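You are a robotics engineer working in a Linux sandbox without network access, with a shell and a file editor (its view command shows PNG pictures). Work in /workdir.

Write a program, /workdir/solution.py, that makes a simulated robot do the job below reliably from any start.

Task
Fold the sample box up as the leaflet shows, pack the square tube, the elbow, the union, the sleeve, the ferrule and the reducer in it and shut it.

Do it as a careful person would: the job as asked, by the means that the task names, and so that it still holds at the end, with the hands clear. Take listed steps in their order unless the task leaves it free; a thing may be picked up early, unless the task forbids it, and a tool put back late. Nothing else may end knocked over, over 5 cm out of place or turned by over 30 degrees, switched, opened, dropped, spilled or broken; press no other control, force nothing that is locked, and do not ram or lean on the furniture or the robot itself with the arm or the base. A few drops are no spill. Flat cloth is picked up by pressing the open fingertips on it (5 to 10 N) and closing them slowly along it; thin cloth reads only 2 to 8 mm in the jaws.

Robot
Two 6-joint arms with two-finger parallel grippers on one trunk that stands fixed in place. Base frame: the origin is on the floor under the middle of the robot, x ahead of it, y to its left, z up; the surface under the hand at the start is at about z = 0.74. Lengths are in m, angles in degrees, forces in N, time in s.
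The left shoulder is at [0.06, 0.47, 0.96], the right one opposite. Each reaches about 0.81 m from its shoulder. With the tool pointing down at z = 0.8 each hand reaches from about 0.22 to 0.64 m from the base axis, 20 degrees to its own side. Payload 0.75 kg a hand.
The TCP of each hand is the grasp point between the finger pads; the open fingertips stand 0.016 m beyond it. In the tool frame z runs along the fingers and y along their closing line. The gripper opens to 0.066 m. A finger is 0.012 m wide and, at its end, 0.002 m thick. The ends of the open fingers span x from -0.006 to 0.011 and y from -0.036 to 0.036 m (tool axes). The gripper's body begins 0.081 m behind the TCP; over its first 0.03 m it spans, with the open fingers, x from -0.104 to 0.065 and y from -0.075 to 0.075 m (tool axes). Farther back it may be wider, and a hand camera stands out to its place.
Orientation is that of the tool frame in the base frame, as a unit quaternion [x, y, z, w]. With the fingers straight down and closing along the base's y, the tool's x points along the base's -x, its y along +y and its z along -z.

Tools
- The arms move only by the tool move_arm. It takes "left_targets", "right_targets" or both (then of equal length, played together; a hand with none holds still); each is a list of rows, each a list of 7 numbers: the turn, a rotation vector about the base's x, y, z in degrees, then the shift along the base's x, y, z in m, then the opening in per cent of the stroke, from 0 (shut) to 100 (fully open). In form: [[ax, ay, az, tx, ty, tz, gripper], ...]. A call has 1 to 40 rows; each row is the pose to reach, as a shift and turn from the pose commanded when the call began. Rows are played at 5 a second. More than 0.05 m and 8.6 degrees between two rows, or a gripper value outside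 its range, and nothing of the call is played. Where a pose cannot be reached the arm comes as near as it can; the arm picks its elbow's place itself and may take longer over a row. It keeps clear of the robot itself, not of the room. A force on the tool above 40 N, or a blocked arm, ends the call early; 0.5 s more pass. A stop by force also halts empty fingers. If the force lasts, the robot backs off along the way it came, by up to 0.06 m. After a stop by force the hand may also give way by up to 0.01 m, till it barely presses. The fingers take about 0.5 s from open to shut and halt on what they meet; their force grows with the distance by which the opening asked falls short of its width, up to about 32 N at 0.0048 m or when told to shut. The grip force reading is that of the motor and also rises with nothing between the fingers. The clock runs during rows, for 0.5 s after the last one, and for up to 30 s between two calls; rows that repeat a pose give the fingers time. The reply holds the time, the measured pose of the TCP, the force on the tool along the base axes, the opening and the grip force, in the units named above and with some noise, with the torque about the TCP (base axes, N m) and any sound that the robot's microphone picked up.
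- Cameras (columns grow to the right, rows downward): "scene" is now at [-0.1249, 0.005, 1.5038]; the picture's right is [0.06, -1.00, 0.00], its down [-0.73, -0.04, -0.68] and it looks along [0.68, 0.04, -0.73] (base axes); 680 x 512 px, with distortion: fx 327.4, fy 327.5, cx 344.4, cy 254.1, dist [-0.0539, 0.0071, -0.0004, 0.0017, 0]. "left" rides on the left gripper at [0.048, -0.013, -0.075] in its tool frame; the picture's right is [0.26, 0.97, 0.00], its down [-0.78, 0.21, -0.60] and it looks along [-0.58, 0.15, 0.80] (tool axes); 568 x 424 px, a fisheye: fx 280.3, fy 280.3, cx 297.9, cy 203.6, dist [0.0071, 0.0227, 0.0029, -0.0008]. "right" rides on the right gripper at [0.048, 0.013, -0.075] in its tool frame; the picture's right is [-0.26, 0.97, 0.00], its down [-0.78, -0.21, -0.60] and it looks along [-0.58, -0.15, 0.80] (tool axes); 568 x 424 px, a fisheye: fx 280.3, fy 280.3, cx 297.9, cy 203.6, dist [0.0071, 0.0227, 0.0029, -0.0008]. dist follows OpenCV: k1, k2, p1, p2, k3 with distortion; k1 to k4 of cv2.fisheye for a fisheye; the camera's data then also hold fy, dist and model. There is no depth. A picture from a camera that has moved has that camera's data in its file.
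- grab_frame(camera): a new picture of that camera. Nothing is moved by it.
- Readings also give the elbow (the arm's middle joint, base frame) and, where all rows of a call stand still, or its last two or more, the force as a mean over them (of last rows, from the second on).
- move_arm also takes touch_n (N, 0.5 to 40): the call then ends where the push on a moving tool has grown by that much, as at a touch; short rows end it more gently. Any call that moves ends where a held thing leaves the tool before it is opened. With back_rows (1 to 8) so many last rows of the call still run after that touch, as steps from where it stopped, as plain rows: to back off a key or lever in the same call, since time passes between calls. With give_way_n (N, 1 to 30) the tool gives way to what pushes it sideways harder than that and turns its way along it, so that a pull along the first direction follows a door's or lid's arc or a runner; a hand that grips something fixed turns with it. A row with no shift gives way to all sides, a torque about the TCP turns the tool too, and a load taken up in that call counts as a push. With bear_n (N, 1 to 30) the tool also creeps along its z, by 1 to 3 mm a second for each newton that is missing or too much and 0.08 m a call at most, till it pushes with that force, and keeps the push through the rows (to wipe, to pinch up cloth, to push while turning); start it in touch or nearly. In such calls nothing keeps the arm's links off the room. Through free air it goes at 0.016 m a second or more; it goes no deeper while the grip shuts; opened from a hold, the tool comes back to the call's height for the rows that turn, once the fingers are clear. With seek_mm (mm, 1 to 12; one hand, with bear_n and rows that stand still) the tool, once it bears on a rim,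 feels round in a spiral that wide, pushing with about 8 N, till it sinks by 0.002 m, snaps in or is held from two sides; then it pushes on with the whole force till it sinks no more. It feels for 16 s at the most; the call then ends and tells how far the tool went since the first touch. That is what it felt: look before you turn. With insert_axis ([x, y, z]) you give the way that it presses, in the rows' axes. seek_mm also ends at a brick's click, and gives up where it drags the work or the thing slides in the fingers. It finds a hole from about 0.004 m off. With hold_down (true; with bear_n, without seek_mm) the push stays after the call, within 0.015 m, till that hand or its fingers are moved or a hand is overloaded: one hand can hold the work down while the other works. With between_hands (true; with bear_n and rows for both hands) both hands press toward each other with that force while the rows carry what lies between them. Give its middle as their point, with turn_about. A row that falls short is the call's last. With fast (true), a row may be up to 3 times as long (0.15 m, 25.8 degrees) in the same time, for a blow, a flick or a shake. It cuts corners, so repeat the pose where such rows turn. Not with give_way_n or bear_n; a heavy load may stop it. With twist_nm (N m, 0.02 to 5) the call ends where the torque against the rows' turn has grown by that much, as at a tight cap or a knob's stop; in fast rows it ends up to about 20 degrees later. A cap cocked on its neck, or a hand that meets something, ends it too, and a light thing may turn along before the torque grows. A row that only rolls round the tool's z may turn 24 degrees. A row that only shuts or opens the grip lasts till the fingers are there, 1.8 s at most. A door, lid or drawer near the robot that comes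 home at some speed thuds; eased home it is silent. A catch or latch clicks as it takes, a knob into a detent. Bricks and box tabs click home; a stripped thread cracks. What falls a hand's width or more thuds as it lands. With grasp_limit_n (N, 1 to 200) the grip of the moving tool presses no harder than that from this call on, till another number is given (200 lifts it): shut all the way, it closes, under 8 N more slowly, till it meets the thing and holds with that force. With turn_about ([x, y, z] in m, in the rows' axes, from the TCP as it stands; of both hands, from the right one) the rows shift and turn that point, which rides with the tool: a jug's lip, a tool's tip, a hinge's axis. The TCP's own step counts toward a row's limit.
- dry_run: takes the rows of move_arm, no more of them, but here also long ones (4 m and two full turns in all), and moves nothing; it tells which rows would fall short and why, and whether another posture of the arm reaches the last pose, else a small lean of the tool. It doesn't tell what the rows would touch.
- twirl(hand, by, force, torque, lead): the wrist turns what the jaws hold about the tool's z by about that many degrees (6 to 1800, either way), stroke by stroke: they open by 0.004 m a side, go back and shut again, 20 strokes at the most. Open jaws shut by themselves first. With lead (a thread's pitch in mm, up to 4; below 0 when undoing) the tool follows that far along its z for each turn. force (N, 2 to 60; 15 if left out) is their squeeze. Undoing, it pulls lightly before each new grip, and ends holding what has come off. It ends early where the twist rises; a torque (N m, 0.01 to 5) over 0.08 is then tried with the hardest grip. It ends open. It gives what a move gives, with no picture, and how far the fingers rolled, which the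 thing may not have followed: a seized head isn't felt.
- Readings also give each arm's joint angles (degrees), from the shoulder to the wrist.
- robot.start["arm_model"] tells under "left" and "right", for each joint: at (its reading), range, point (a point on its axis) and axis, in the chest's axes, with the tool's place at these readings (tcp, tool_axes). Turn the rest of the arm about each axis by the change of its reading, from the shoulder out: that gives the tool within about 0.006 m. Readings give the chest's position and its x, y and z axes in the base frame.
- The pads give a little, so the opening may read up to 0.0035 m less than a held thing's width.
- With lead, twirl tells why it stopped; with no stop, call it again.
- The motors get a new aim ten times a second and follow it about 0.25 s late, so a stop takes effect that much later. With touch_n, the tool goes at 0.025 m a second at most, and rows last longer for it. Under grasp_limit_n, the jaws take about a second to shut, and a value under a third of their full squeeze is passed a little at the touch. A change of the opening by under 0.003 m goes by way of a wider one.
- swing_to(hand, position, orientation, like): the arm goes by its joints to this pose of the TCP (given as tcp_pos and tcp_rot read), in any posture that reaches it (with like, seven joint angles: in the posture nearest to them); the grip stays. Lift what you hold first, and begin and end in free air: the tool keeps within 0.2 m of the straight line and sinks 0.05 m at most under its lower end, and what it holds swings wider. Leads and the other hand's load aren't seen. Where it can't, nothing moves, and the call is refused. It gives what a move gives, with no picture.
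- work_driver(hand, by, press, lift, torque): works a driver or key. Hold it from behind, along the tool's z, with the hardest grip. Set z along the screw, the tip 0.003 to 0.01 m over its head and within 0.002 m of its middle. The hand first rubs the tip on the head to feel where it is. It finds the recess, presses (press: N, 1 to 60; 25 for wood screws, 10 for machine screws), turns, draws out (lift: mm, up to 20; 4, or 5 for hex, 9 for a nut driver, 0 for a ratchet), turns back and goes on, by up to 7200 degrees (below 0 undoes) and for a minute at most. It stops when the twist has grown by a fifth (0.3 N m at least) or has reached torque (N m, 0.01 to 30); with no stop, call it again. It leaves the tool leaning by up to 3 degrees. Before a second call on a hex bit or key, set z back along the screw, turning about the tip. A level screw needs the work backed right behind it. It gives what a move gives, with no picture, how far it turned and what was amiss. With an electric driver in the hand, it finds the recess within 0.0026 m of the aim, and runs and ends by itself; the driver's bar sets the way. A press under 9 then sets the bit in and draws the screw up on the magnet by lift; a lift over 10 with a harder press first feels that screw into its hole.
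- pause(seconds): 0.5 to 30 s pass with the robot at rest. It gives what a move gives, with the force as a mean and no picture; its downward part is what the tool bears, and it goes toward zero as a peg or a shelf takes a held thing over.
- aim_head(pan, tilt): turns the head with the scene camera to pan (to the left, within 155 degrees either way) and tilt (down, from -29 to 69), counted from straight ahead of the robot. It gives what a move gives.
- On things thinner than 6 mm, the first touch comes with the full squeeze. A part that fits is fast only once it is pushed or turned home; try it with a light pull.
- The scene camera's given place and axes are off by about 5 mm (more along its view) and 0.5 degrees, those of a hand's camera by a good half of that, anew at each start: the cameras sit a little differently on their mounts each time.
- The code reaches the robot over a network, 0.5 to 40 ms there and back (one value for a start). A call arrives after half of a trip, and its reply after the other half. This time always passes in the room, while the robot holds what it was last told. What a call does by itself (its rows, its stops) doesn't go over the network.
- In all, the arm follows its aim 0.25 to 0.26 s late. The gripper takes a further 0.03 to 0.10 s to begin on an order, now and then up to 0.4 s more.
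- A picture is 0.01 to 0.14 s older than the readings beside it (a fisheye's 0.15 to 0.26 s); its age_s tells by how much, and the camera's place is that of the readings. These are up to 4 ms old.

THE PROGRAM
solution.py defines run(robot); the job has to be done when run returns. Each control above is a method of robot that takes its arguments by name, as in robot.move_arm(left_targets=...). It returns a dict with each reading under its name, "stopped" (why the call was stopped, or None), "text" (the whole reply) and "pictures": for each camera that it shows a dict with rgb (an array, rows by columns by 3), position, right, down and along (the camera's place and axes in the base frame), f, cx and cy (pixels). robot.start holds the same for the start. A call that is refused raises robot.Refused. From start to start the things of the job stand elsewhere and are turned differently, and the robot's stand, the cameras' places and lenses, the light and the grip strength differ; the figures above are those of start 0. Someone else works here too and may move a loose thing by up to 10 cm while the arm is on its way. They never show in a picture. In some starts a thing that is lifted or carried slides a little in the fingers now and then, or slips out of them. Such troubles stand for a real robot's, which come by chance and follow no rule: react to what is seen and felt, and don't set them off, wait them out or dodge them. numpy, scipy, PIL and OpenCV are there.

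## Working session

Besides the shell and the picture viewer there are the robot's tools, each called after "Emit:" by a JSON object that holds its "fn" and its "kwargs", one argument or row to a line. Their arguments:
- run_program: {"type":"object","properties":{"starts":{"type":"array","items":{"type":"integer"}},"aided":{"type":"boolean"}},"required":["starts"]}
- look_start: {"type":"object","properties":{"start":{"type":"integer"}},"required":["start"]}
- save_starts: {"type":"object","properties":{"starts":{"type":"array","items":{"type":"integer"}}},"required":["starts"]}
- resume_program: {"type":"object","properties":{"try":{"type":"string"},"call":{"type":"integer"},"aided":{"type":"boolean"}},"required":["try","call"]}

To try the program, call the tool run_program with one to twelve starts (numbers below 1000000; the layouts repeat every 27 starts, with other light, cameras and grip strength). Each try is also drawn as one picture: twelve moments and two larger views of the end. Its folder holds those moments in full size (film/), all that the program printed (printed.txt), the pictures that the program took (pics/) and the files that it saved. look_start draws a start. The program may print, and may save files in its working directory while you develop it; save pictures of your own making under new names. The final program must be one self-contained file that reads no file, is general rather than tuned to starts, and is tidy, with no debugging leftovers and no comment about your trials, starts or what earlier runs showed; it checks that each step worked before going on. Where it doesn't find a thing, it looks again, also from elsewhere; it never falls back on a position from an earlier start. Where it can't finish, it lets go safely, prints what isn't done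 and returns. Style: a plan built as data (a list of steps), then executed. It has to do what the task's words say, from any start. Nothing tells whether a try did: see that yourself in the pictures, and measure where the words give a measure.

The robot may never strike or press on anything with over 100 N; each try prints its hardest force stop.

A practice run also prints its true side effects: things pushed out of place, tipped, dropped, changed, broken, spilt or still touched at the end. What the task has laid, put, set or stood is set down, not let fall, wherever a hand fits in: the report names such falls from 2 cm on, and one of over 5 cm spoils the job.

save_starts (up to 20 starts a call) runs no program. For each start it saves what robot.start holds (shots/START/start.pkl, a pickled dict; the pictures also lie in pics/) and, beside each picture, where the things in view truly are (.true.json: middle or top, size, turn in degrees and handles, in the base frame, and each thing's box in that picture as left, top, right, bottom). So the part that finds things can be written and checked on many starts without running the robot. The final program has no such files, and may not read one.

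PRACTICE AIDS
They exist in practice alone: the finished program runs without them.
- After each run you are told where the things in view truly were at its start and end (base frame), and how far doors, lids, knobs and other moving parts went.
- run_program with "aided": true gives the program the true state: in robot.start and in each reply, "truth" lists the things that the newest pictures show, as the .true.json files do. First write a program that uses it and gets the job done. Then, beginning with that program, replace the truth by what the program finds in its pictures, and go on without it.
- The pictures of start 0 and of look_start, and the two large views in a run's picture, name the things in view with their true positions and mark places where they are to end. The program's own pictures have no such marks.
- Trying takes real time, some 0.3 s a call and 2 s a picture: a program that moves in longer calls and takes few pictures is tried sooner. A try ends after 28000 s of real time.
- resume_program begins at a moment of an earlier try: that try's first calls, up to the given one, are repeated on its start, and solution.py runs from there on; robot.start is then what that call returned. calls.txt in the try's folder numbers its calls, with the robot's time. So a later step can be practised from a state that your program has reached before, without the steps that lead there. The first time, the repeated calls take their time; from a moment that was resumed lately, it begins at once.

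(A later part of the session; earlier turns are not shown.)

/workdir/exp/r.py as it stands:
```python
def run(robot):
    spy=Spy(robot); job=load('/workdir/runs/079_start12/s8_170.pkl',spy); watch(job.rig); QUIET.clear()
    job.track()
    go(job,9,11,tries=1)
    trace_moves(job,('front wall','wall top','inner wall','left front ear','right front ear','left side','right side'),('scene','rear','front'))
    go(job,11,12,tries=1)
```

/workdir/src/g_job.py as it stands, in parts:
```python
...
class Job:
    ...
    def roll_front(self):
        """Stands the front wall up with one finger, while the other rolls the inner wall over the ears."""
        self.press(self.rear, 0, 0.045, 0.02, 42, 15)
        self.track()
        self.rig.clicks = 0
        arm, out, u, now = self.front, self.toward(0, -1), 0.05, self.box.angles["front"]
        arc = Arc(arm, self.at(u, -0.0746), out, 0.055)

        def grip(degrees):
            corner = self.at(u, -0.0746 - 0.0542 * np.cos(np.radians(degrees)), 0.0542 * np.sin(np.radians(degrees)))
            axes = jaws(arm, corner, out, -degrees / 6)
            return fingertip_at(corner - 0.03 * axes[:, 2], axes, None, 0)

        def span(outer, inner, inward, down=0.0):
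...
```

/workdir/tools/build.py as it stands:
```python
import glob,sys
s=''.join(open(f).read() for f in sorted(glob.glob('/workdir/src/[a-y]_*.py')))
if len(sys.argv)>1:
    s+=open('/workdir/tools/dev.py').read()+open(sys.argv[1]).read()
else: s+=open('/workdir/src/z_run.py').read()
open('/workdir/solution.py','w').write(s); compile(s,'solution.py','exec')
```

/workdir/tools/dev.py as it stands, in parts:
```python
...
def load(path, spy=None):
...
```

```bash
cd /workdir; python3 - <<'E'
import pickle,glob,numpy as np
for s in (1,3,4,5,9):
    out=[]
    for f in sorted(glob.glob(f'/workdir/runs/083_start{s}/view*.pkl')):
        V=pickle.load(open(f,'rb')); a=V['fit'][1]; t=V['truth']; far='+' if V['fit'][0][1,1]>0 else '-'; near='-' if far=='+' else '+'
        if a['side'+far]>50 and a['front']<60: out.append(f"{V['n']}{'*'+list(V['folds'])[0] if V['folds'] else ''}:{a['side'+far]:.0f}"+(f"({t['side'+far]:.0f})" if 'side'+far in t else '')+f"/{a['side'+near]:.0f}")
    print(s,' '.join(out))
E
grep -n "side" /workdir/notes*.md 2>/dev/null | head
```

```text
1 100*side-:82/1 106:82/1 112:81/1 141*side+:81/84 147:81/81 158*front ear-:81/83 168*front ear+:81/85 178*back ear-:82/85 188*back ear+:82/86 201*front:82/86 212*top:81/85 222*top:80/85 227:80(80)/84
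3 103*side+:86/-0 109:85/0 115:85/0 144*side-:85/83 150:85/81 161*front ear+:84/83 171*front ear-:84/84 183*back ear+:85/83 193*back ear-:85/85 206*front:84/85 217*top:83/85 227*top:83/84 232:82(82)/83
4 97*side+:84/-1 103:83/-0 109:83/1 138*side-:82/6 144:83/5 164*side-:82/84 170:83/81 181*front ear+:82/83 191*front ear-:82/85 201*back ear+:83/84 211*back ear-:82/86 224*front:82/86 235*top:82/86 245*top:81/85 250:80(80)/84
5 106*side-:84/1 112:84/1 118:84/1 156*side+:83/84 162:84/81 173*front ear-:82/84 183*front ear+:83/85 193*back ear-:83/85 203*back ear+:82/86 216*front:82/86 227*top:81/86 237*top:81/85 242:81(80)/85
9 109*side-:86/2 115:85/1 121:85/1 150*side+:85/84 156:85/81 167*front ear-:84/83 177*front ear+:84/85 187*back ear-:84/85 197*back ear+:84/85 210*front:84/86 221*top:82/85 231*top:82/84 236:82(81)/84 259*front:84/85 264:84(83)/85 284*front:84/85 289:83(83)/85
```

```bash
cd /workdir; sed -i 's/arm, out, u, now = self.front, self.toward(0, -1), 0.05, self.box.angles\["front"\]/arm, out, u, now = self.front, self.toward(0, -1), 0.012, self.box.angles["front"]/' src/g_job.py; python3 tools/build.py exp/r.py; grep -c "0.012, self.box" solution.py
```

```text
1
```

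Emit:
{"fn": "resume_program", "kwargs": {
  "try": "079_start12",
  "call": 170,
  "aided": true
}}

```text
start 12: the program ran to its end; ended at 439 s after 90 calls; force stops 1, the hardest at 40 N; side effects: sample box is still touched; sample box inner is still touched; picture: runs/088_start12/film.png
truly, at the start (base frame, m): sample box middle [0.409, 0.037, 0.741], turned -180.0 degrees; square tube middle [0.642, 0.426, 0.75], turned 44.0 degrees; sample box inside top [0.409, 0.036, 0.742], turned -180.0 degrees; elbow middle [0.422, 0.386, 0.752], turned -74.0 degrees; union middle [0.674, 0.343, 0.755], turned -92.0 degrees; sleeve middle [0.631, -0.371, 0.75], turned 3.0 degrees; ferrule middle [0.408, -0.326, 0.751], turned -142.0 degrees; reducer middle [0.309, -0.344, 0.755], turned -159.0 degrees; sample box inner wall middle [0.408, 0.198, 0.741], turned to -0.0 degrees (shut 90.0, open 0.0); sample box wall top middle [0.408, 0.169, 0.741], turned to -0.0 degrees (shut 90.0, open 0.0); sample box front wall middle [0.408, 0.139, 0.741], turned to -0.0 degrees (shut 90.0, open 0.0); sample box right lid wing middle [0.292, -0.167, 0.741], turned to 0.0 degrees (shut 90.0, open 0.0); sample box right front ear middle [0.281, 0.138, 0.741], turned to -0.0 degrees (shut 90.0, open 0.0); sample box right back ear middle [0.282, -0.064, 0.741], turned to 0.0 degrees (shut 90.0, open 0.0); sample box lid middle [0.41, -0.162, 0.741], turned to 0.0 degrees (shut 90.0, open 0.0); sample box back wall middle [0.41, -0.064, 0.741], turned to -0.0 degrees (shut 90.0, open 0.0)
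truly, at the end (base frame, m): sample box middle [0.403, 0.005, 0.741], turned 179.0 degrees; square tube middle [0.642, 0.426, 0.75], turned 44.0 degrees; sample box inside top [0.403, 0.003, 0.742], turned 179.0 degrees; elbow middle [0.422, 0.386, 0.752], turned -74.0 degrees; sleeve middle [0.631, -0.371, 0.75], turned 3.0 degrees; ferrule middle [0.447, -0.396, 0.751], turned -170.0 degrees; reducer middle [0.348, -0.415, 0.755], turned 171.0 degrees; sample box inner wall middle [0.404, 0.055, 0.795], turned to -3.3 degrees (shut 90.0, open 0.0); sample box wall top middle [0.404, 0.084, 0.794], turned to 99.4 degrees (shut 90.0, open 0.0); sample box front wall middle [0.404, 0.083, 0.768], turned to 82.3 degrees (shut 90.0, open 0.0); sample box back wall middle [0.401, -0.097, 0.741], turned to 0.3 degrees (shut 90.0, open 0.0); sample box left back ear middle [0.474, -0.069, 0.768], turned to 90.7 degrees (shut 90.0, open 0.0); sample box right back ear middle [0.329, -0.066, 0.768], turned to 89.8 degrees (shut 90.0, open 0.0); sample box left side middle [0.504, 0.003, 0.768], turned to 89.2 degrees (shut 90.0, open 0.0); sample box right side middle [0.301, 0.006, 0.768], turned to 89.5 degrees (shut 90.0, open 0.0); sample box lid middle [0.399, -0.195, 0.741], turned to -0.3 degrees (shut 90.0, open 0.0)
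truly, parts that move: sample box inner wall turns from 90 (shut) to 0 (open) degrees: -0 at the start, -5.6 to 12.6 on the way, -3.3 at the end; sample box wall top turns from 90 (shut) to 0 (open) degrees: -0 at the start, -0 to 158.3 on the way, 99.4 at the end; sample box front wall turns from 90 (shut) to 0 (open) degrees: -0 at the start, -0.1 to 86.7 on the way, 82.3 at the end; sample box right lid wing turns from 90 (shut) to 0 (open) degrees: 0 at the start, 0 to 0.2 on the way, 0.2 at the end; sample box right front ear turns from 90 (shut) to 0 (open) degrees: -0 at the start, -0 to 103 on the way, 103 at the end; sample box right back ear turns from 90 (shut) to 0 (open) degrees: 0 at the start, 0 to 90.2 on the way, 89.8 at the end; sample box lid turns from 90 (shut) to 0 (open) degrees: 0 at the start, -0.4 to 0 on the way, -0.3 at the end; sample box back wall turns from 90 (shut) to 0 (open) degrees: -0 at the start, -0 to 1 on the way, 0.3 at the end
DONE t 404.6
roll the front wall over the ears: stopped in row 3 (left hand): the force on the tool passed its limit at 40 N (the readings are from after the stop); the commanded pose is now the measured one
NOT DONE roll the front wall over the ears
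```

```bash
cd /workdir; d=$(ls -d runs/*_start12 | tail -1); cat $d/log.txt | cut -c1-200; cut -c1-160 $d/moves.txt | sed -n '6,26p'
```

```text
9 199 [175 0.86 Rfe 92/91 Rbe 89/90] [188 0.87 front 14/14] [199 0.89 front 7/7 top 52/53]
10 209 [209 0.89 top 81/85]
  [257 move_arm] stopped in row 3 (left hand): the force on the tool passed its limit at 40 N 
11 260 [220 0.83 Rside 83/83 Lside 80/80 Lfe 93/91 Lbe 90/91]
236 roll_f z1 t0 front 16 top 66 inner 1 Lfe 90 Rfe 91 Lside 80 Rside 83 |F [-12, -122, 9] d[0, -1, -1] g66/66 F[2, -2, 3]
240 roll_f z1 t0 front 87 top 78 inner -0 Lfe 111 Rfe 103 Lside 80 Rside 84 |F [-16, -48, 79] d[-4, 5, 14] g65/66 F[-6, 8, 13]
244 roll_f z1 t0 front 83 top 95 inner -6 Lside 86 Rside 88 |F [-16, -54, 71] d[-3, 8, 13] g41/42 F[5, -4, 13]
248 steer z1 t0 front 79 top 101 inner -3 Lside 89 Rside 90 |F [-16, -54, 64] d[-3, 5, 14] g37/39 F[-8, 10, 15]
252 steer z1 t0 front 79 top 101 inner -4 Lside 89 Rside 90 |F [-15, -54, 62] d[-3, 5, 17] g37/38 F[-12, 13, 23]
256 steer z1 t0 front 80 top 101 inner -4 Lside 89 Rside 90 |F [-16, -52, 61] d[-3, 6, 21] g36/37 F[-10, 11, 27]
260 steer z1 t0 front 82 top 99 inner -3 Lside 89 Rside 90 |F [-16, -52, 60] d[0, 0, 0] g34/34 F[2, -2, 4]
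```

```bash
cd /workdir; wc -l src/*.py; ls runs | tail -8; diff -r src keep/src_086 | head -80
```

```text
   173 src/a_geom.py
   184 src/b_arm.py
   220 src/c_box.py
   148 src/d_rig.py
    52 src/e_calib.py
   208 src/f_parts.py
    68 src/f_track.py
   552 src/g_job.py
   194 src/h_pack.py
    71 src/y_plan.py
    10 src/z_run.py
  1880 total
085_start1
085_start8
085_start9
086_start0
086_start6
086_start9
087_start12
088_start12
diff -r src/g_job.py keep/src_086/g_job.py
346,350d345
<     def slanted_finger(self, u, v, z, tilt, push=(0, 0, 0)):
<         """The way point that puts the front hand's lower fingertip on a place, with the hand tilted toward the robot."""
<         tip, near = self.at(u, v, z), self.toward(-1, 0)
<         return Way(fingertip_at(tip, jaws(self.front, tip, near, tilt), near, STROKE), STROKE, push)
< 
352,354c347,350
<         """The way point at which the inner wall's near edge rests on the slanted finger, at radius from a crease."""
<         cos, sin = np.cos(np.radians(degrees)), np.sin(np.radians(degrees))
<         return self.slanted_finger(-0.084, crease - radius * cos - 0.01, max(radius * sin - 0.012, 0.002), 50, force * self.toward(0.4, sin, cos))
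---
>         """The way point at which the inner wall's near edge rests on the front hand's slanted finger, at radius from a crease."""
>         cos, sin, near = np.cos(np.radians(degrees)), np.sin(np.radians(degrees)), self.toward(-1, 0)
>         tip = self.at(-0.084, crease - radius * cos - 0.01, max(radius * sin - 0.012, 0.002))
>         return Way(fingertip_at(tip, jaws(self.front, tip, near, 50), near, STROKE), STROKE, force * self.toward(0.4, sin, cos))
357,358c353,354
<         """Tips the box so that a finger gets under its front from the side, and bends that up till it stays off the table."""
<         rig, front, rear = self.rig, self.front, self.rear
---
>         """Tips the box so that a finger gets under its front, and bends that up far enough to stay off the table."""
>         rig, front, rear, clear = self.rig, self.front, self.rear, self.under_inner(-0.2, 0, 0)
361,363c357,359
<         self.travel(front, self.slanted_finger(-0.104, -0.21, 0.003, 38).pose, STROKE)
<         rig.move(rear, [Way(raised(hold, 0.024))], rest=2)
<         rig.move(front, [self.slanted_finger(-0.104, -0.165, 0.003, 38), self.under_inner(-0.0746, 0.08, 0)], 0.05)
---
>         self.travel(front, clear.pose, STROKE)
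>         rig.move(rear, [Way(raised(hold, 0.02))], rest=2)
>         rig.move(front, [self.under_inner(-0.0746, 0.08, 0)], 0.04)
366c362
<         rig.move(front, [self.under_inner(-0.0746, 0.08, a) for a in (25, 0)] + [self.under_inner(-0.2, 0, 0)])
---
>         rig.move(front, [self.under_inner(-0.0746, 0.08, a) for a in (25, 0)] + [clear])
370,371d365
<         if self.box.angles["front"] < 9:
<             raise Trouble("the front stays on the table")
399c393
<         arm, out, u, now = self.front, self.toward(0, -1), 0.012, self.box.angles["front"]
---
>         arm, out, u, now = self.front, self.toward(0, -1), 0.05, self.box.angles["front"]
```

```bash
cd /workdir; cat src/g_job.py
```

```text
# ---------------------------------------------------------------- hand poses

def springs_to(angle):
    """Where a crease comes to rest that was folded this far."""
    return 0.6 * max(angle - 15, 0)


def jaws(arm, place, closing, tilt=0.0, lean=0.0):
    """Tool axes with the jaws closing along a level direction, the hand tilted out that way and leant toward its arm."""
    ahead = np.cross(Z, closing)
    ahead = ahead * np.sign(ahead @ (place - arm.shoulder))
    return rot(np.cross(Z, closing) * np.radians(tilt)) @ leaning(bearing(ahead), lean)


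def least_lean(arm, place):
    """How far the hand has to lean to reach a place on the table with some room to spare."""
    return np.degrees(np.arcsin(np.clip((np.linalg.norm((place - arm.shoulder)[:2]) - 0.55) / 0.2, 0, 1)))


def fingertip_at(point, axes, side, gap, facing=Z):
    """The tool pose that puts one fingertip, the one toward side (None for both), on a point of a surface."""
    finger = 0 if side is None else np.sign(axes[:, 1] @ side)
    corner = TIP + X * 0.005 * np.clip(-8 * axes[:, 0] @ facing, -1, 1) + Y * finger * gap / 2
    return frame(point - axes @ corner, axes)


def raised(pose, height):
    return frame(Z * height) @ pose


class Arc:
    """Way points for the finger that turns a panel of some width about its crease, from lying flat toward out.

    The hand tilts out by the three tilts as the panel passes 10, 45 and 80 degrees. It pushes at radius from the crease.
    """

    def __init__(self, arm, hinge, out, width, lean=0.0, tilts=(6, 14, 14), radius=None):
        self.arm, self.hinge, self.out, self.width, self.lean, self.tilts = arm, hinge, out, width, lean, tilts
        self.radius, self.tip = radius or width - 0.013, None

    def way(self, degrees, radius=None, turning=0.0, down=0.0, press=0.0):
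        """The forces are square to the panel, downward and along the panel."""
        along = self.out * np.cos(np.radians(degrees)) + Z * np.sin(np.radians(degrees))
        behind = self.out * np.sin(np.radians(degrees)) - Z * np.cos(np.radians(degrees))
        axes = jaws(self.arm, self.hinge, self.out, np.interp(degrees, (10, 45, 80), self.tilts), np.interp(degrees, (30, 100), (0, self.lean)))
        gap = np.interp(degrees, (95, 135), (STROKE, 0.025))
        point = self.hinge + along * (radius or self.radius) + behind * CARD / 2
        return Way(fingertip_at(point, axes, self.out, gap), gap, -behind * turning - Z * down - along * press)

    def rock(self, degrees, off, press=0.0, down=0.0, nip=0.0):
        """Puts one fingertip on the panel's edge and the other on the card inside the crease, both off outward by off.

        Below 0 degrees the first one is on the table and the second is still in the air.
        """
        angle = np.radians(degrees)
        outer = self.width * (self.out * np.cos(angle) + Z * max(np.sin(angle), 0)) - Z * CARD / 2
        across = outer - self.out * (self.width - STROKE) - Z * (CARD / 2 + self.width * max(-np.sin(angle), 0))
        axes = jaws(self.arm, self.hinge, self.out, -np.degrees(np.arctan2(across[2], across @ self.out)))
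        gap = min(np.linalg.norm(across), STROKE)
        self.tip = self.hinge + outer + self.out * off
        return Way(fingertip_at(self.tip, axes, self.out, gap, axes[:, 2]), gap - nip, -self.out * press - Z * down)

    def miss(self):
        """How far the outer fingertip is from where the last rocking way point puts it."""
        pose = self.arm.pose
        return apply(pose, TIP + Y * np.sign(pose[:3, 1] @ self.out) * self.arm.gap / 2) - self.tip


# ---------------------------------------------------------------- the job

FAR, NEAR, FRONT, BACK = 1, -1, -1, 1


class Job:
    """The folding and packing. Places on the box are given as u (away from the robot), v (toward the lid) and height."""

    def __init__(self, robot):
        self.rig = Rig(robot)
        self.box = self.table = self.flip = self.front = self.rear = None

    def at(self, u, v, z=0.0):
        return apply(self.box.pose, (self.flip * u, v, z))

    def toward(self, u, v, z=0.0):
        return self.box.pose[:3, :3] @ (self.flip * u, v, z)

    def named(self, panel, u):
        return panel if panel in PANELS else panel + "-+"[self.flip * u > 0]

    def park(self):
        """Takes both hands out of the head camera's view of the table."""
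        self.rig.play({arm: self.route(arm, frame((0.3, 0.46 * arm.sign, 1.05), leaning(0, 0)), STROKE, 0.24)
                       for arm in self.rig.arms.values()}, rest=2)

    def calibrate(self):
        """Finds the flat blank and uses it as the pattern by which arms and cameras are calibrated."""
        rig = self.rig
        for arm in rig.arms.values():
            rig.swing(arm, rig.posture(arm, frame((0.3, 0.46 * arm.sign, 1.05), leaning(0, 0))))
        rig.note(rig.robot.aim_head(pan=0, tilt=55))
        rig.scene_error = np.eye(4)
        pose = find_box(rig.look("scene"), Box(frame((0.4, 0, TABLE + CARD / 2))), range(0, 360, 3))
        if pose is None:
            raise Trouble("the flat box was not found")
        pictures = {side: [] for side in rig.arms}
        for x, y, z, yaw, lean, roll in VIEWS:
            rig.play({arm: rig.glide(arm, rig.posture(arm, frame((x, y * arm.sign + pose[1, 3] / 2, z),
                                                                 leaning(yaw * arm.sign, lean, roll * arm.sign))))
                      for arm in rig.arms.values()}, rest=2)
            for side in rig.arms:
                pictures[side].append(rig.look(side))
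        self.park()
        scene = rig.look("scene")
        again = find_box(scene, Box(pose), range(-9, 10, 3))
        if again is None or apart(pose, again)[0] > 0.008 or apart(pose, again)[1] > 4:
            raise Trouble("the flat box was moved")
        pose, counts = fit_arms(rig.arms, pictures, pose)
        seen, _, share = fit_view(scene, Box(pose), (6, 4, 3, 2, 2))
        if min(counts.values()) < 4 or share < 0.6:
            raise Trouble("the arms could not be calibrated")
        rig.scene_error, self.box = pose @ inverse(seen), Box(pose)
        scene.pose = rig.scene_error @ scene.pose
        self.table = find_table(scene)
        self.flip = 1 if pose[1, 1] > 0 else -1
        self.front, self.rear = (rig.arms[side] for side in ("right", "left")[::self.flip])

    def lifted(self, arm, pose, gap, height):
        """A tool pose raised till the hand is this high over the table and clear of the box, and leant if it is too far then."""
        hand, tops = apply(pose, hand_skin(gap)), self.box.surface() if self.box else np.zeros((1, 3))
        over = tops[:, 2] + 0.018 - hand[:, 2:] - 2 * np.maximum(cdist(hand[:, :2], tops[:, :2]) - 0.015, 0)
        pose = raised(pose, max(over.max(), TABLE + height - hand[:, 2].min(), 0))
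        for _ in range(20):
            if np.linalg.norm(pose[:3, 3] - 0.2 * pose[:3, 2] - arm.shoulder) > 0.585:
                pose = turn(np.cross(pose[:3, 3] - arm.shoulder, Z), 2, pose[:3, 3]) @ pose
        return pose

    def route(self, arm, pose, gap, height, via=()):
        """Rows that go up, across and down to a pose, with the fingertips at least this high over the table on the way."""
        rig = self.rig

        def lifted(pose, gap):
            return self.lifted(arm, pose, gap, height)

        if arm.lost:
            rig.move(arm, [Way(raised(lifted(arm.goal, arm.opening), 0.02))], 0.1)
            rig.swing(arm, arm.q)
        first, last, routes = lifted(arm.goal, arm.opening), lifted(pose, gap), []
        for aside in (0, 0.05, 0.1):
            shift = frame(Y * arm.sign * aside)
            rows = rig.trace(arm, [Way(first)] + [Way(shift @ first)] * bool(aside), 0.12)
            for stop in [*via, shift @ last]:
                across = rig.glide(arm, rig.posture(arm, lifted(stop, gap), rows[-1][0]), gap, rows[-1][0])
                rows += [(arm.solve(lifted(arm.true_pose(q), gap), q)[0], *rest) for q, *rest in across]
            routes.append(rows + rig.trace(arm, [Way(last)] * bool(aside) + [Way(pose, gap)], 0.12, rows[-1]))
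            if rig.room(arm, routes[-1]) > min(0.02, rig.room(arm, [routes[-1][0], routes[-1][-1]]) - 0.003):
                return routes[-1]
        return max(routes, key=lambda rows: rig.room(arm, rows))

    def travel(self, arm, pose, gap, height=0.09, via=()):
        """Takes a hand to a pose. The other one makes room first, unless it holds the work."""
        rig, other = self.rig, self.rig.other(arm)
        for _ in range(3):
            if not other.push.any() and rig.room(arm, [(rig.posture(arm, at), gap, 0) for at in (pose, self.lifted(arm, pose, gap, height))]) < 0.04:
                rig.play({other: self.route(other, frame(Y * other.sign * 0.08) @ other.goal, other.opening, height)}, rest=0)
        rig.play({arm: self.route(arm, pose, gap, height, via)})

    def stand_by(self, *arms, height=0.09):
        """Takes hands back to where their cameras overlook the box."""
        tracks = {}
        for arm in arms:
            other = self.rig.other(arm)
            v = -0.16 if arm is self.front else 0.2
            if other.push.any() and arm is self.rear:
                v = max(v, apply(inverse(self.box.pose), other.goal[:3, 3])[1] + 0.17)
            place = self.at(-0.05, v, 0.15)
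            pose = frame(place, leaning(bearing(self.at(0, 0) - place) - 15 * arm.sign, 5))
            tracks[arm] = self.route(arm, self.lifted(arm, pose, STROKE, height), STROKE, height)
        self.rig.play(tracks, rest=2)

    def track(self, folds=(), spans=(24, 16, 10, 6, 3, 2)):
        """Measures the box with all cameras, and looks for it all over the table if it isn't where it was."""
        pictures, folds = [self.rig.look(camera) for camera in ("scene", "left", "right")], dict(folds)
        box, share = fit_creases(pictures, self.box, folds, spans)
        pose = find_box(pictures[0], box, range(-60, 61, 3)) if share < 0.7 else None
        if pose is not None:
            box, share = max((box, share), fit_creases(pictures, Box(pose, self.box.angles), folds, spans), key=lambda fit: fit[1])
        if share < 0.5:
            raise Trouble("the box does not look as it should")
        self.box = box

    def release(self):
        """Ends all pressing and pinching."""
        self.rig.squeeze = FULL_SQUEEZE
        for arm in self.rig.arms.values():
            if not arm.lost and (arm.push.any() or arm.opening < 0.02):
                self.rig.move(arm, [Way(arm.goal), Way(arm.goal, max(arm.opening, 0.025))], rest=2)

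    def press(self, arm, u, v, gap=STROKE, lean=35, force=14):
        """Holds the card down with both fingertips."""
        place = self.at(u, v, CARD / 2)
        pose = fingertip_at(place, jaws(arm, place, self.toward(1, 0), 0, lean), None, gap)
        self.travel(arm, raised(pose, 0.012), gap)
        self.rig.move(arm, [Way(pose), Way(pose, push=-Z * force)], 0.03)

    def shove(self, target, height):
        """Presses on the card with both shut hands and carries it toward a pose."""
        def touch(arm, spot, pose):
            place = apply(pose, spot)
            return fingertip_at(place, leaning(bearing(place - arm.shoulder), max(least_lean(arm, place), 10)), None, 0)

        def awkward(arm, spot):
            places = [apply(pose, spot) for pose in (self.box.pose, target)]
            return (sum(max(least_lean(arm, place) - 20, 0) / 100 + 8 * max(0.32 - place[0], 0) for place in places)
                    + abs(spot[0]) - abs(spot[1]))

        rig, flat = self.rig, self.box.angles["top"] < 20
        spots = {arm: min((np.array([u, v, CARD / 2]) for u in np.linspace(-1, 1, 5) * (0.065 if flat else 0.03) for v in along),
                          key=lambda spot: awkward(arm, spot))
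                 for arm, along in ((self.front, (-0.11, -0.15) if flat else (-0.02,)), (self.rear, (0.11, 0.17) if flat else (0.21,)))}
        distance, angle = apart(self.box.pose, target)
        count = int(max(distance / 0.01, angle / 2.5)) + 1
        rig.play({arm: self.route(arm, raised(touch(arm, spot, self.box.pose), 0.008), 0, height) for arm, spot in spots.items()})
        rig.play({arm: rig.trace(arm, [Way(touch(arm, spot, self.box.pose), push=-Z * 5)], 0.025) for arm, spot in spots.items()})
        tracks = {}
        for arm, spot in spots.items():
            drag = 2.5 * unit(apply(target, spot) - apply(self.box.pose, spot)) - Z * 5
            ways = [Way(touch(arm, spot, blend(self.box.pose, target, step / count)), push=drag) for step in range(count + 1)]
            end = ways[-1].pose
            tracks[arm] = rig.trace(arm, ways + [ways[-1], Way(end, push=-Z * 5), Way(end), Way(raised(end, 0.03))], 0.1)
        rig.play(tracks)
        self.box.pose = blend(self.box.pose, target, 0.85)

    def square(self, x, y, inset=0.0):
        """The pose of a box that lies square, at x or as far in from the table's edge as inset, and y toward its front."""
        return frame((max(x, self.table[0, 0] + inset), y * self.front.sign, TABLE + CARD / 2)) @ turn(Z, 90 - 90 * self.flip)

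    def slide(self, x, y, inset=0.0, v=0.0):
        """Slides the box into place. It has to be truest at v."""
        target = self.square(x, y, inset)
        for attempt in range(10):
            distance, angle = apart(self.box.pose, target)
            if abs(self.at(0, v)[0] - target[0, 3]) < 0.007 and distance < 0.014 and angle < 3.5:
                return self.stand_by(self.front, self.rear) if attempt else None
            self.shove(blend(self.box.pose, target, min(1.15, 0.09 / distance, 18 / angle)), 0.01 if attempt else 0.09)
            self.track(spans=(40, 28, 18, 10, 6, 3, 2))
        raise Trouble("the box could not be slid into place")

    def feel(self, arc, ways, direction):
        """Moves in touch with the work, and corrects the arc's place in one direction by how far the finger is held off."""
        self.rig.move(arc.arm, ways, 0.03, rest=2)
        change = direction @ arc.miss()
        arc.hinge = arc.hinge + direction * change
        return change

    def meet_edge(self, arc, down):
        """Draws a finger over the table toward a flat panel, and tells whether its edge stops it."""
        for _ in range(2):
            self.feel(arc, [arc.rock(-6, 0.01, down=down + 1)], Z)
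        self.feel(arc, [arc.rock(-6, 0, down + 2.5, down)], arc.out)
        return any(self.feel(arc, [arc.rock(-6, 0, down + 1.5, down)], arc.out) > -0.0035 for _ in range(2))

    def pry_edge(self, arc, last):
        """Rocks the hand over onto its other finger, pinches, and tells whether the edge comes along up to an angle."""
        self.feel(arc, [arc.rock(a, 0, 3.5, 12) for a in (-6, 0, 6)], Z)
        self.rig.squeeze = 10
        for a in np.linspace(6, last, round(last / 9)):
            self.feel(arc, [arc.rock(a, 0, 4, 13, 0.011)] * (1 + (a == 6)), Z)
            if arc.miss() @ arc.out < -0.007:
                return False
< truncated lines 272-309 >
...    self.stand_by(self.rig.other(arc.arm))

    def fold_side(self, u):
        self.press(self.rear, -0.02 * u, 0.027, 0.045, 45)
        arc = Arc(self.front, self.at(0.101 * u, -0.055), self.toward(u, 0), 0.0543, 25)
        self.fold_over(arc, self.box.angles[self.named("side", u)], 166, 13)

    def hold_side(self, arm, u, v):
        """Pinches a side wall from above and holds it just short of upright."""
        place = self.at(0.1035 * u, v, 0.034)
        pose = fingertip_at(place, jaws(arm, place, self.toward(u, 0), 4, 38), None, 0)
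        self.travel(arm, pose, 0.034)
        self.rig.move(arm, [Way(pose, 0.008), Way(pose, 0), Way(pose, 0, -Z * 2)], rest=3)

    def fold_ear(self, u, v):
        """Sweeps an ear round with one finger and creases it against its side wall between both."""
        arm, other = (self.front, self.rear) if v < 0 else (self.rear, self.front)
        name = self.named("front ear" if v < 0 else "back ear", u)
        self.hold_side(other, u, 0.055 if v < 0 else -0.036)
        tilt = np.clip(least_lean(arm, self.at(0.135 * u, 0.1 * v)) - 10, 0, 10)
        axes, height, wall = jaws(arm, self.at(0, 0), self.toward(1, 0), -tilt, 27), 0.027, 0.103

        def way(degrees):
            cos, sin = np.cos(np.radians(degrees)), np.sin(np.radians(degrees))
            clear = np.interp(degrees, (0, 90, 130), (0.014, 0.004, 0.002))
            across = wall - 0.034 * sin + clear * cos
            gap = max(wall + 0.01 - across, 0.006)
            return Way(fingertip_at(self.at(u * across, v * (0.0722 + 0.034 * cos + clear * sin), height), axes, self.toward(-u, 0), gap), gap)

        first = min(self.box.angles[name], 60) - 22
        self.travel(arm, way(first).pose, way(first).gap)
        squeeze = fingertip_at(self.at(u * (wall + CARD / 2), v * 0.044, height), axes, self.toward(u, 0), 0.008)
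        self.rig.move(arm, [way(a) for a in np.linspace(first, 150, 11)[1:]] + [Way(squeeze, 0.008)], 0.05, rest=3)
        self.rig.move(arm, [way(a) for a in (150, 125, 100, 75)], 0.06)
        self.release()
        self.stand_by(arm, other)

    def slanted_finger(self, u, v, z, tilt, push=(0, 0, 0)):
        """The way point that puts the front hand's lower fingertip on a place, with the hand tilted toward the robot."""
        tip, near = self.at(u, v, z), self.toward(-1, 0)
        return Way(fingertip_at(tip, jaws(self.front, tip, near, tilt), near, STROKE), STROKE, push)

    def under_inner(self, crease, radius, degrees, force=0.0):
        """The way point at which the inner wall's near edge rests on the slanted finger, at radius from a crease."""
        cos, sin = np.cos(np.radians(degrees)), np.sin(np.radians(degrees))
        return self.slanted_finger(-0.084, crease - radius * cos - 0.01, max(radius * sin - 0.012, 0.002), 50, force * self.toward(0.4, sin, cos))

    def open_front(self):
        """Tips the box so that a finger gets under its front from the side, and bends that up till it stays off the table."""
        rig, front, rear = self.rig, self.front, self.rear
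        self.hold_side(rear, NEAR, 0.03)
        hold = rear.goal
        self.travel(front, self.slanted_finger(-0.104, -0.21, 0.003, 38).pose, STROKE)
        rig.move(rear, [Way(raised(hold, 0.024))], rest=2)
        rig.move(front, [self.slanted_finger(-0.104, -0.165, 0.003, 38), self.under_inner(-0.0746, 0.08, 0)], 0.05)
        rig.move(rear, [Way(hold, 0, -Z * 4)])
        rig.move(front, [self.under_inner(-0.0746, 0.08, a, 1) for a in (15, 28, 41)], 0.04, rest=2)
        rig.move(front, [self.under_inner(-0.0746, 0.08, a) for a in (25, 0)] + [self.under_inner(-0.2, 0, 0)])
        self.release()
        self.stand_by(front, rear)
        self.track({"front": 14})
        if self.box.angles["front"] < 9:
            raise Trouble("the front stays on the table")

    def start_inner(self):
        """Bends the inner wall up with the front wall held flat. Pushed close to its two creases, it gives at the outer one."""
        rig, front, rear = self.rig, self.front, self.rear
        if self.box.angles["front"] < 10:
            self.open_front()
        clear, place = self.under_inner(-0.2, 0, 0), self.at(-0.003, -0.106, CARD / 2)
        pin = fingertip_at(place, jaws(rear, place, self.toward(1, 0), 0, 45), None, 0)
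        self.travel(front, clear.pose, STROKE)
        rig.move(front, [self.under_inner(-0.1288, 0.026, 0)], 0.04)
        self.travel(rear, raised(pin, 0.014), 0)
        rig.play({rear: rig.trace(rear, [Way(raised(pin, 0.007)), Way(pin, 0, self.toward(-1.5, 0, -9)), Way(pin, 0, self.toward(-1.5, 0, -14))], 0.02),
                  front: rig.trace(front, [self.under_inner(-0.1288, 0.026, 0, force) for force in (0, 0, 1, 2, 3)], 0.02)})
        rig.move(front, [self.under_inner(-0.1288, 0.026, a, 3) for a in range(40, 116, 15)], 0.035, rest=2)
        rig.move(front, [self.under_inner(-0.1288, 0.026, a) for a in (90, 60, 30)] + [clear])
        self.release()
        self.stand_by(front, rear)

    def crease_inner(self):
        self.press(self.rear, 0, 0.045, 0.02, 42)
        self.fold_over(Arc(self.front, self.at(0, -0.131), self.toward(0, -1), 0.054), 45, 170, 3)

    def roll_front(self):
        """Stands the front wall up with one finger, while the other rolls the inner wall over the ears."""
        self.press(self.rear, 0, 0.045, 0.02, 42, 15)
        self.track()
        self.rig.clicks = 0
        arm, out, u, now = self.front, self.toward(0, -1), 0.012, self.box.angles["front"]
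        arc = Arc(arm, self.at(u, -0.0746), out, 0.055)

        def grip(degrees):
            corner = self.at(u, -0.0746 - 0.0542 * np.cos(np.radians(degrees)), 0.0542 * np.sin(np.radians(degrees)))
            axes = jaws(arm, corner, out, -degrees / 6)
            return fingertip_at(corner - 0.03 * axes[:, 2], axes, None, 0)

        def span(outer, inner, inward, down=0.0):
            """Puts the fingertips on two places, each given as distance inside the wall's crease and height."""
            across = np.subtract(inner, outer)
            axes, gap = jaws(arm, arc.hinge, out, np.degrees(np.arctan2(across[1], across[0]))), np.linalg.norm(across)
            return Way(fingertip_at(self.at(u, outer[0] - 0.0746, outer[1]), axes, out, gap), gap, -out * inward - Z * down)

        if now < 13:
            self.travel(arm, grip(0), 0.04)
            self.rig.move(arm, [Way(grip(0), 0.008), Way(grip(0), 0)], rest=3)
            self.rig.move(arm, [Way(grip(a), 0, Z * 2) for a in (15, 30, 45)] + [Way(grip(25), 0)], 0.04)
            self.rig.move(arm, [Way(arm.goal, STROKE), arc.way(5, 0.08)], 0.05)
        else:
            self.travel(arm, arc.way(max(now - 25, 5), 0.08).pose, STROKE)
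        ways = [arc.way(a, r, 2) for a, r in ((8, 0.056), (25, 0.052), (45, 0.048), (60, 0.042)) if a > now - 25]
        ways += [span(outer, np.add(outer, STROKE * 0.707), 2) for outer in ((-0.016, 0.04), (-0.006, 0.042), (-0.002, 0.042))]
        self.rig.move(arm, ways, 0.035)
        self.rig.move(arm, [span((-0.002, 0.042), (0.028, 0.072), 2)], rest=3)
        ways = []
        for share in np.linspace(0, 1, 8):
            down, radius = np.radians(-10 + 95 * share), 0.03 + 0.005 * share
            ways.append(span((-0.002 + 0.001 * share, max(0.041 - 0.028 * share, 0.02)),
                             (0.002 + 0.003 * share + radius * np.cos(down), 0.055 - radius * np.sin(down)), 2 - 2 * share, 2 * np.cos(down)))
        self.rig.steer(arm, ways)
        self.seat_tabs(u)
        self.stand_by(arm, self.rear)

    def seat_tabs(self, u):
        """Squeezes the double wall and rocks the jaws, till the inner wall's tabs click into their slots.

        Rocking outward lifts tabs that drag on the floor, rocking inward draws them down.
        """
        rig, arm, out = self.rig, self.front, self.toward(0, -1)

        def pinch(tilt, width, gap):
            place = self.at(u, -0.0754 + width / 2, 0.014)
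            return Way(fingertip_at(place, jaws(arm, place, out, tilt), None, 0), gap)

        width = arm.gap
        for _ in range(7):
            if rig.clicks >= 2:
                break
            first, last = (-6, 10) if width > 0.009 else (4, -9)
            rig.move(arm, [pinch(first, width, width + 0.005)])
            rig.move(arm, [pinch(first, width, 0)], rest=2)
            rig.move(arm, [pinch(last, 0.006, 0)], 0.04)
            width = arm.gap
            rig.move(arm, [pinch(last, width, width + 0.005)])
        rig.move(arm, [pinch(3, width, 0.04)])

    def fold_wing(self, u):
        self.press(self.front, -0.018 * u, 0.156, 0.045, 45)
        arc = Arc(self.rear, self.at(0.0975 * u, 0.238), self.toward(u, 0), 0.0465, 25)
        self.fold_over(arc, self.box.angles[self.named("wing", u)], 174, 5)

    def fold_flap(self):
        self.press(self.front, 0, 0.165, 0.02, 45)
        self.fold_over(Arc(self.rear, self.at(0, 0.2705), self.toward(0, 1), 0.0465, 0, (6, 14, 32)), self.box.angles["flap"], 112, 0)

    def on_lid(self, panel, distance, back, lid, flap=0.0):
        """A point on the outside of the lid or its flap, and the way that it faces, with their creases at these angles."""
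        pose = self.box.changed({"back": back, "lid": lid, "flap": flap}).frames()[panel]
        return apply(pose, PANELS[panel][1] + Y * distance - Z * CARD / 2), -pose[:3, 2]

    def rear_finger(self, point, tilt, gap, push=(0, 0, 0)):
        """The way point that puts the rear hand's leading finger on a point, with the other one behind and below it."""
        return Way(fingertip_at(point, jaws(self.rear, point, self.toward(0, 1), tilt), self.toward(0, -1), gap), gap, push)

    def under_lid(self, degrees):
        """The way point from which the rear hand holds the lid's end up at this angle, on the back of its finger."""
        tilt = np.interp(degrees, (30, 75), (35, 45))
        slope = np.radians(max(degrees, 113 - tilt))
        end = self.on_lid("lid", 0.142, min(degrees, 90), max(degrees - 90, 0))[0]
        return self.rear_finger(end - 0.022 * self.toward(0, np.cos(slope), np.sin(slope)), tilt, 0)

    def swing_lid(self, last):
        """Gets the rear hand under the lid's end and pushes it up to an angle."""
        first = np.clip(self.box.angles["back"] + self.box.angles["lid"] - 10, 11, last)
        self.travel(self.rear, frame(self.toward(0, 0.045)) @ self.under_lid(first).pose, 0)
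        self.rig.move(self.rear, [self.under_lid(a) for a in np.linspace(first, last, 14)], 0.09)

    def lift_lid(self):
        """Carries the flat lid off the table by its flap."""
        def pinch(back, tilt, gap, pull=0.0):
            point = self.on_lid("flap", 0.024, back, back / 6, 90 - tilt - back * 7 / 6)[0]
            return Way(fingertip_at(point, jaws(self.rear, point, self.toward(0, 1), tilt), None, 0), gap, pull * unit(point - self.at(0, 0.0746)))

        self.travel(self.rear, pinch(0, 22, 0).pose, STROKE)
        self.rig.move(self.rear, [pinch(0, 22, 0.008), pinch(0, 22, 0)], rest=3)
        self.rig.move(self.rear, [pinch(a, 22 - a / 2, 0, 2) for a in np.linspace(0, 60, 8)], 0.06)
        self.rig.move(self.rear, [pinch(a, 22 - a, 0) for a in np.linspace(50, 20, 4)] + [pinch(20, 2, STROKE)], 0.08)
        self.box.angles |= {"back": 35, "lid": 0}
        self.stand_by(self.rear)
        self.box.angles["back"] = 0
        self.track({"back": 19, "lid": 0})

    def lid_is_up(self):
        """Tells whether there is room for a finger under the lid's end."""
        return self.box.corners()["flap"][0, 2] > TABLE + 0.035

    def raise_back(self):
        """Stands the back wall up, while the front hand holds the tray by its front wall."""
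        place = self.at(0.03, -0.0724, 0.024)
        hold = fingertip_at(place, jaws(self.front, place, self.toward(0, -1), 4), None, 0)
        self.travel(self.front, hold, 0.04)
        self.rig.move(self.front, [Way(hold, 0.012), Way(hold, 0), Way(hold, 0, -Z * 2)], rest=3)
        if not self.lid_is_up():
            self.lift_lid()
        if not self.lid_is_up():
            raise Trouble("the lid stays on the table")
        self.swing_lid(112)
        self.rig.move(self.rear, [self.under_lid(a) for a in np.linspace(112, 28, 8)] + [Way(frame(self.toward(0, 0.045)) @ self.under_lid(28).pose)], 0.12)
        self.box.angles |= {"back": 32, "lid": 6}
        self.release()
        self.stand_by(self.front, self.rear)

    def shut_lid(self):
        """The rear hand brings the lid down and backs the box; the front one first stops it and then bends the flap in."""
        rig, front, rear, flap = self.rig, self.front, self.rear, self.box.angles["flap"]

        def span(lid, distance=0.055, back=0.0, down=0.0):
            point = self.on_lid("lid", distance, 90, lid)[0]
            across = (self.at(0, 0.076) - point) @ self.toward(0, 1)
            return self.rear_finger(point, np.degrees(np.arccos(np.clip(across / 0.062, 0.707, 1))), 0.062, self.toward(0, -back, -down))

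        def both_tips(point, facing, off=0.0, force=0.0):
            return Way(fingertip_at(point + facing * off, jaws(front, point, self.toward(1, 0), 0, 45), None, 0.05, facing), 0.05, -facing * force)

        def bend(lid, degrees, distance, off=0.0, force=0.0):
            return both_tips(*self.on_lid("flap", distance, 90, lid, degrees), off, force)

        wall = self.at(0, -0.0754, 0.035), self.toward(0, -1)
        self.travel(front, both_tips(*wall, 0.035).pose, 0.05)
        rig.move(front, [both_tips(*wall, 0.001)], 0.05)
        self.swing_lid(100)
        rig.move(rear, [span(a, s) for a, s in ((18, 0.11), (26, 0.085), (34, 0.06), (42, 0.055), (50, 0.055), (56, 0.055))], 0.06)
        rig.move(front, [both_tips(*wall, 0.06), Way(frame(self.toward(0, -0.03)) @ bend(56, flap, 0.036, 0.025).pose), bend(56, flap, 0.036, 0.012)], 0.1)
        rig.play({front: rig.trace(front, [bend(56, a, 0.036, force=2) for a in np.linspace(flap, 120, 7)], 0.05),
                  rear: rig.trace(rear, [span(56), span(56, back=1), span(56, back=2)], 0.05)})
        rig.play({front: rig.trace(front, [bend(a, 120, r, force=2) for a, r in zip(np.linspace(58, 78, 8), np.linspace(0.036, 0.014, 8))], 0.08),
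                  rear: rig.trace(rear, [span(a, back=2, down=2) for a in np.linspace(58, 78, 8)], 0.08)})
        rig.move(front, [Way(frame(self.toward(0, -0.03, 0.005)) @ front.goal), Way(frame(self.toward(0, -0.03, 0.04)) @ front.goal),
                         both_tips(*self.on_lid("lid", 0.125, 90, 78), 0.015)], 0.08)
        rig.play({front: rig.trace(front, [both_tips(*self.on_lid("lid", 0.125, 90, a), force=f) for a, f in ((78, 0), (84, 2), (90, 3), (90, 3.5))], 0.04),
                  rear: rig.trace(rear, [span(a) for a in (78, 78, 78, 84, 90)], 0.04)}, rest=3)
        rig.play({arm: rig.trace(arm, [Way(arm.goal), Way(frame(self.toward(0, 0.008 * (arm is rear), 0.03)) @ arm.goal)], 0.03) for arm in (front, rear)})
        self.stand_by(front, rear)
```

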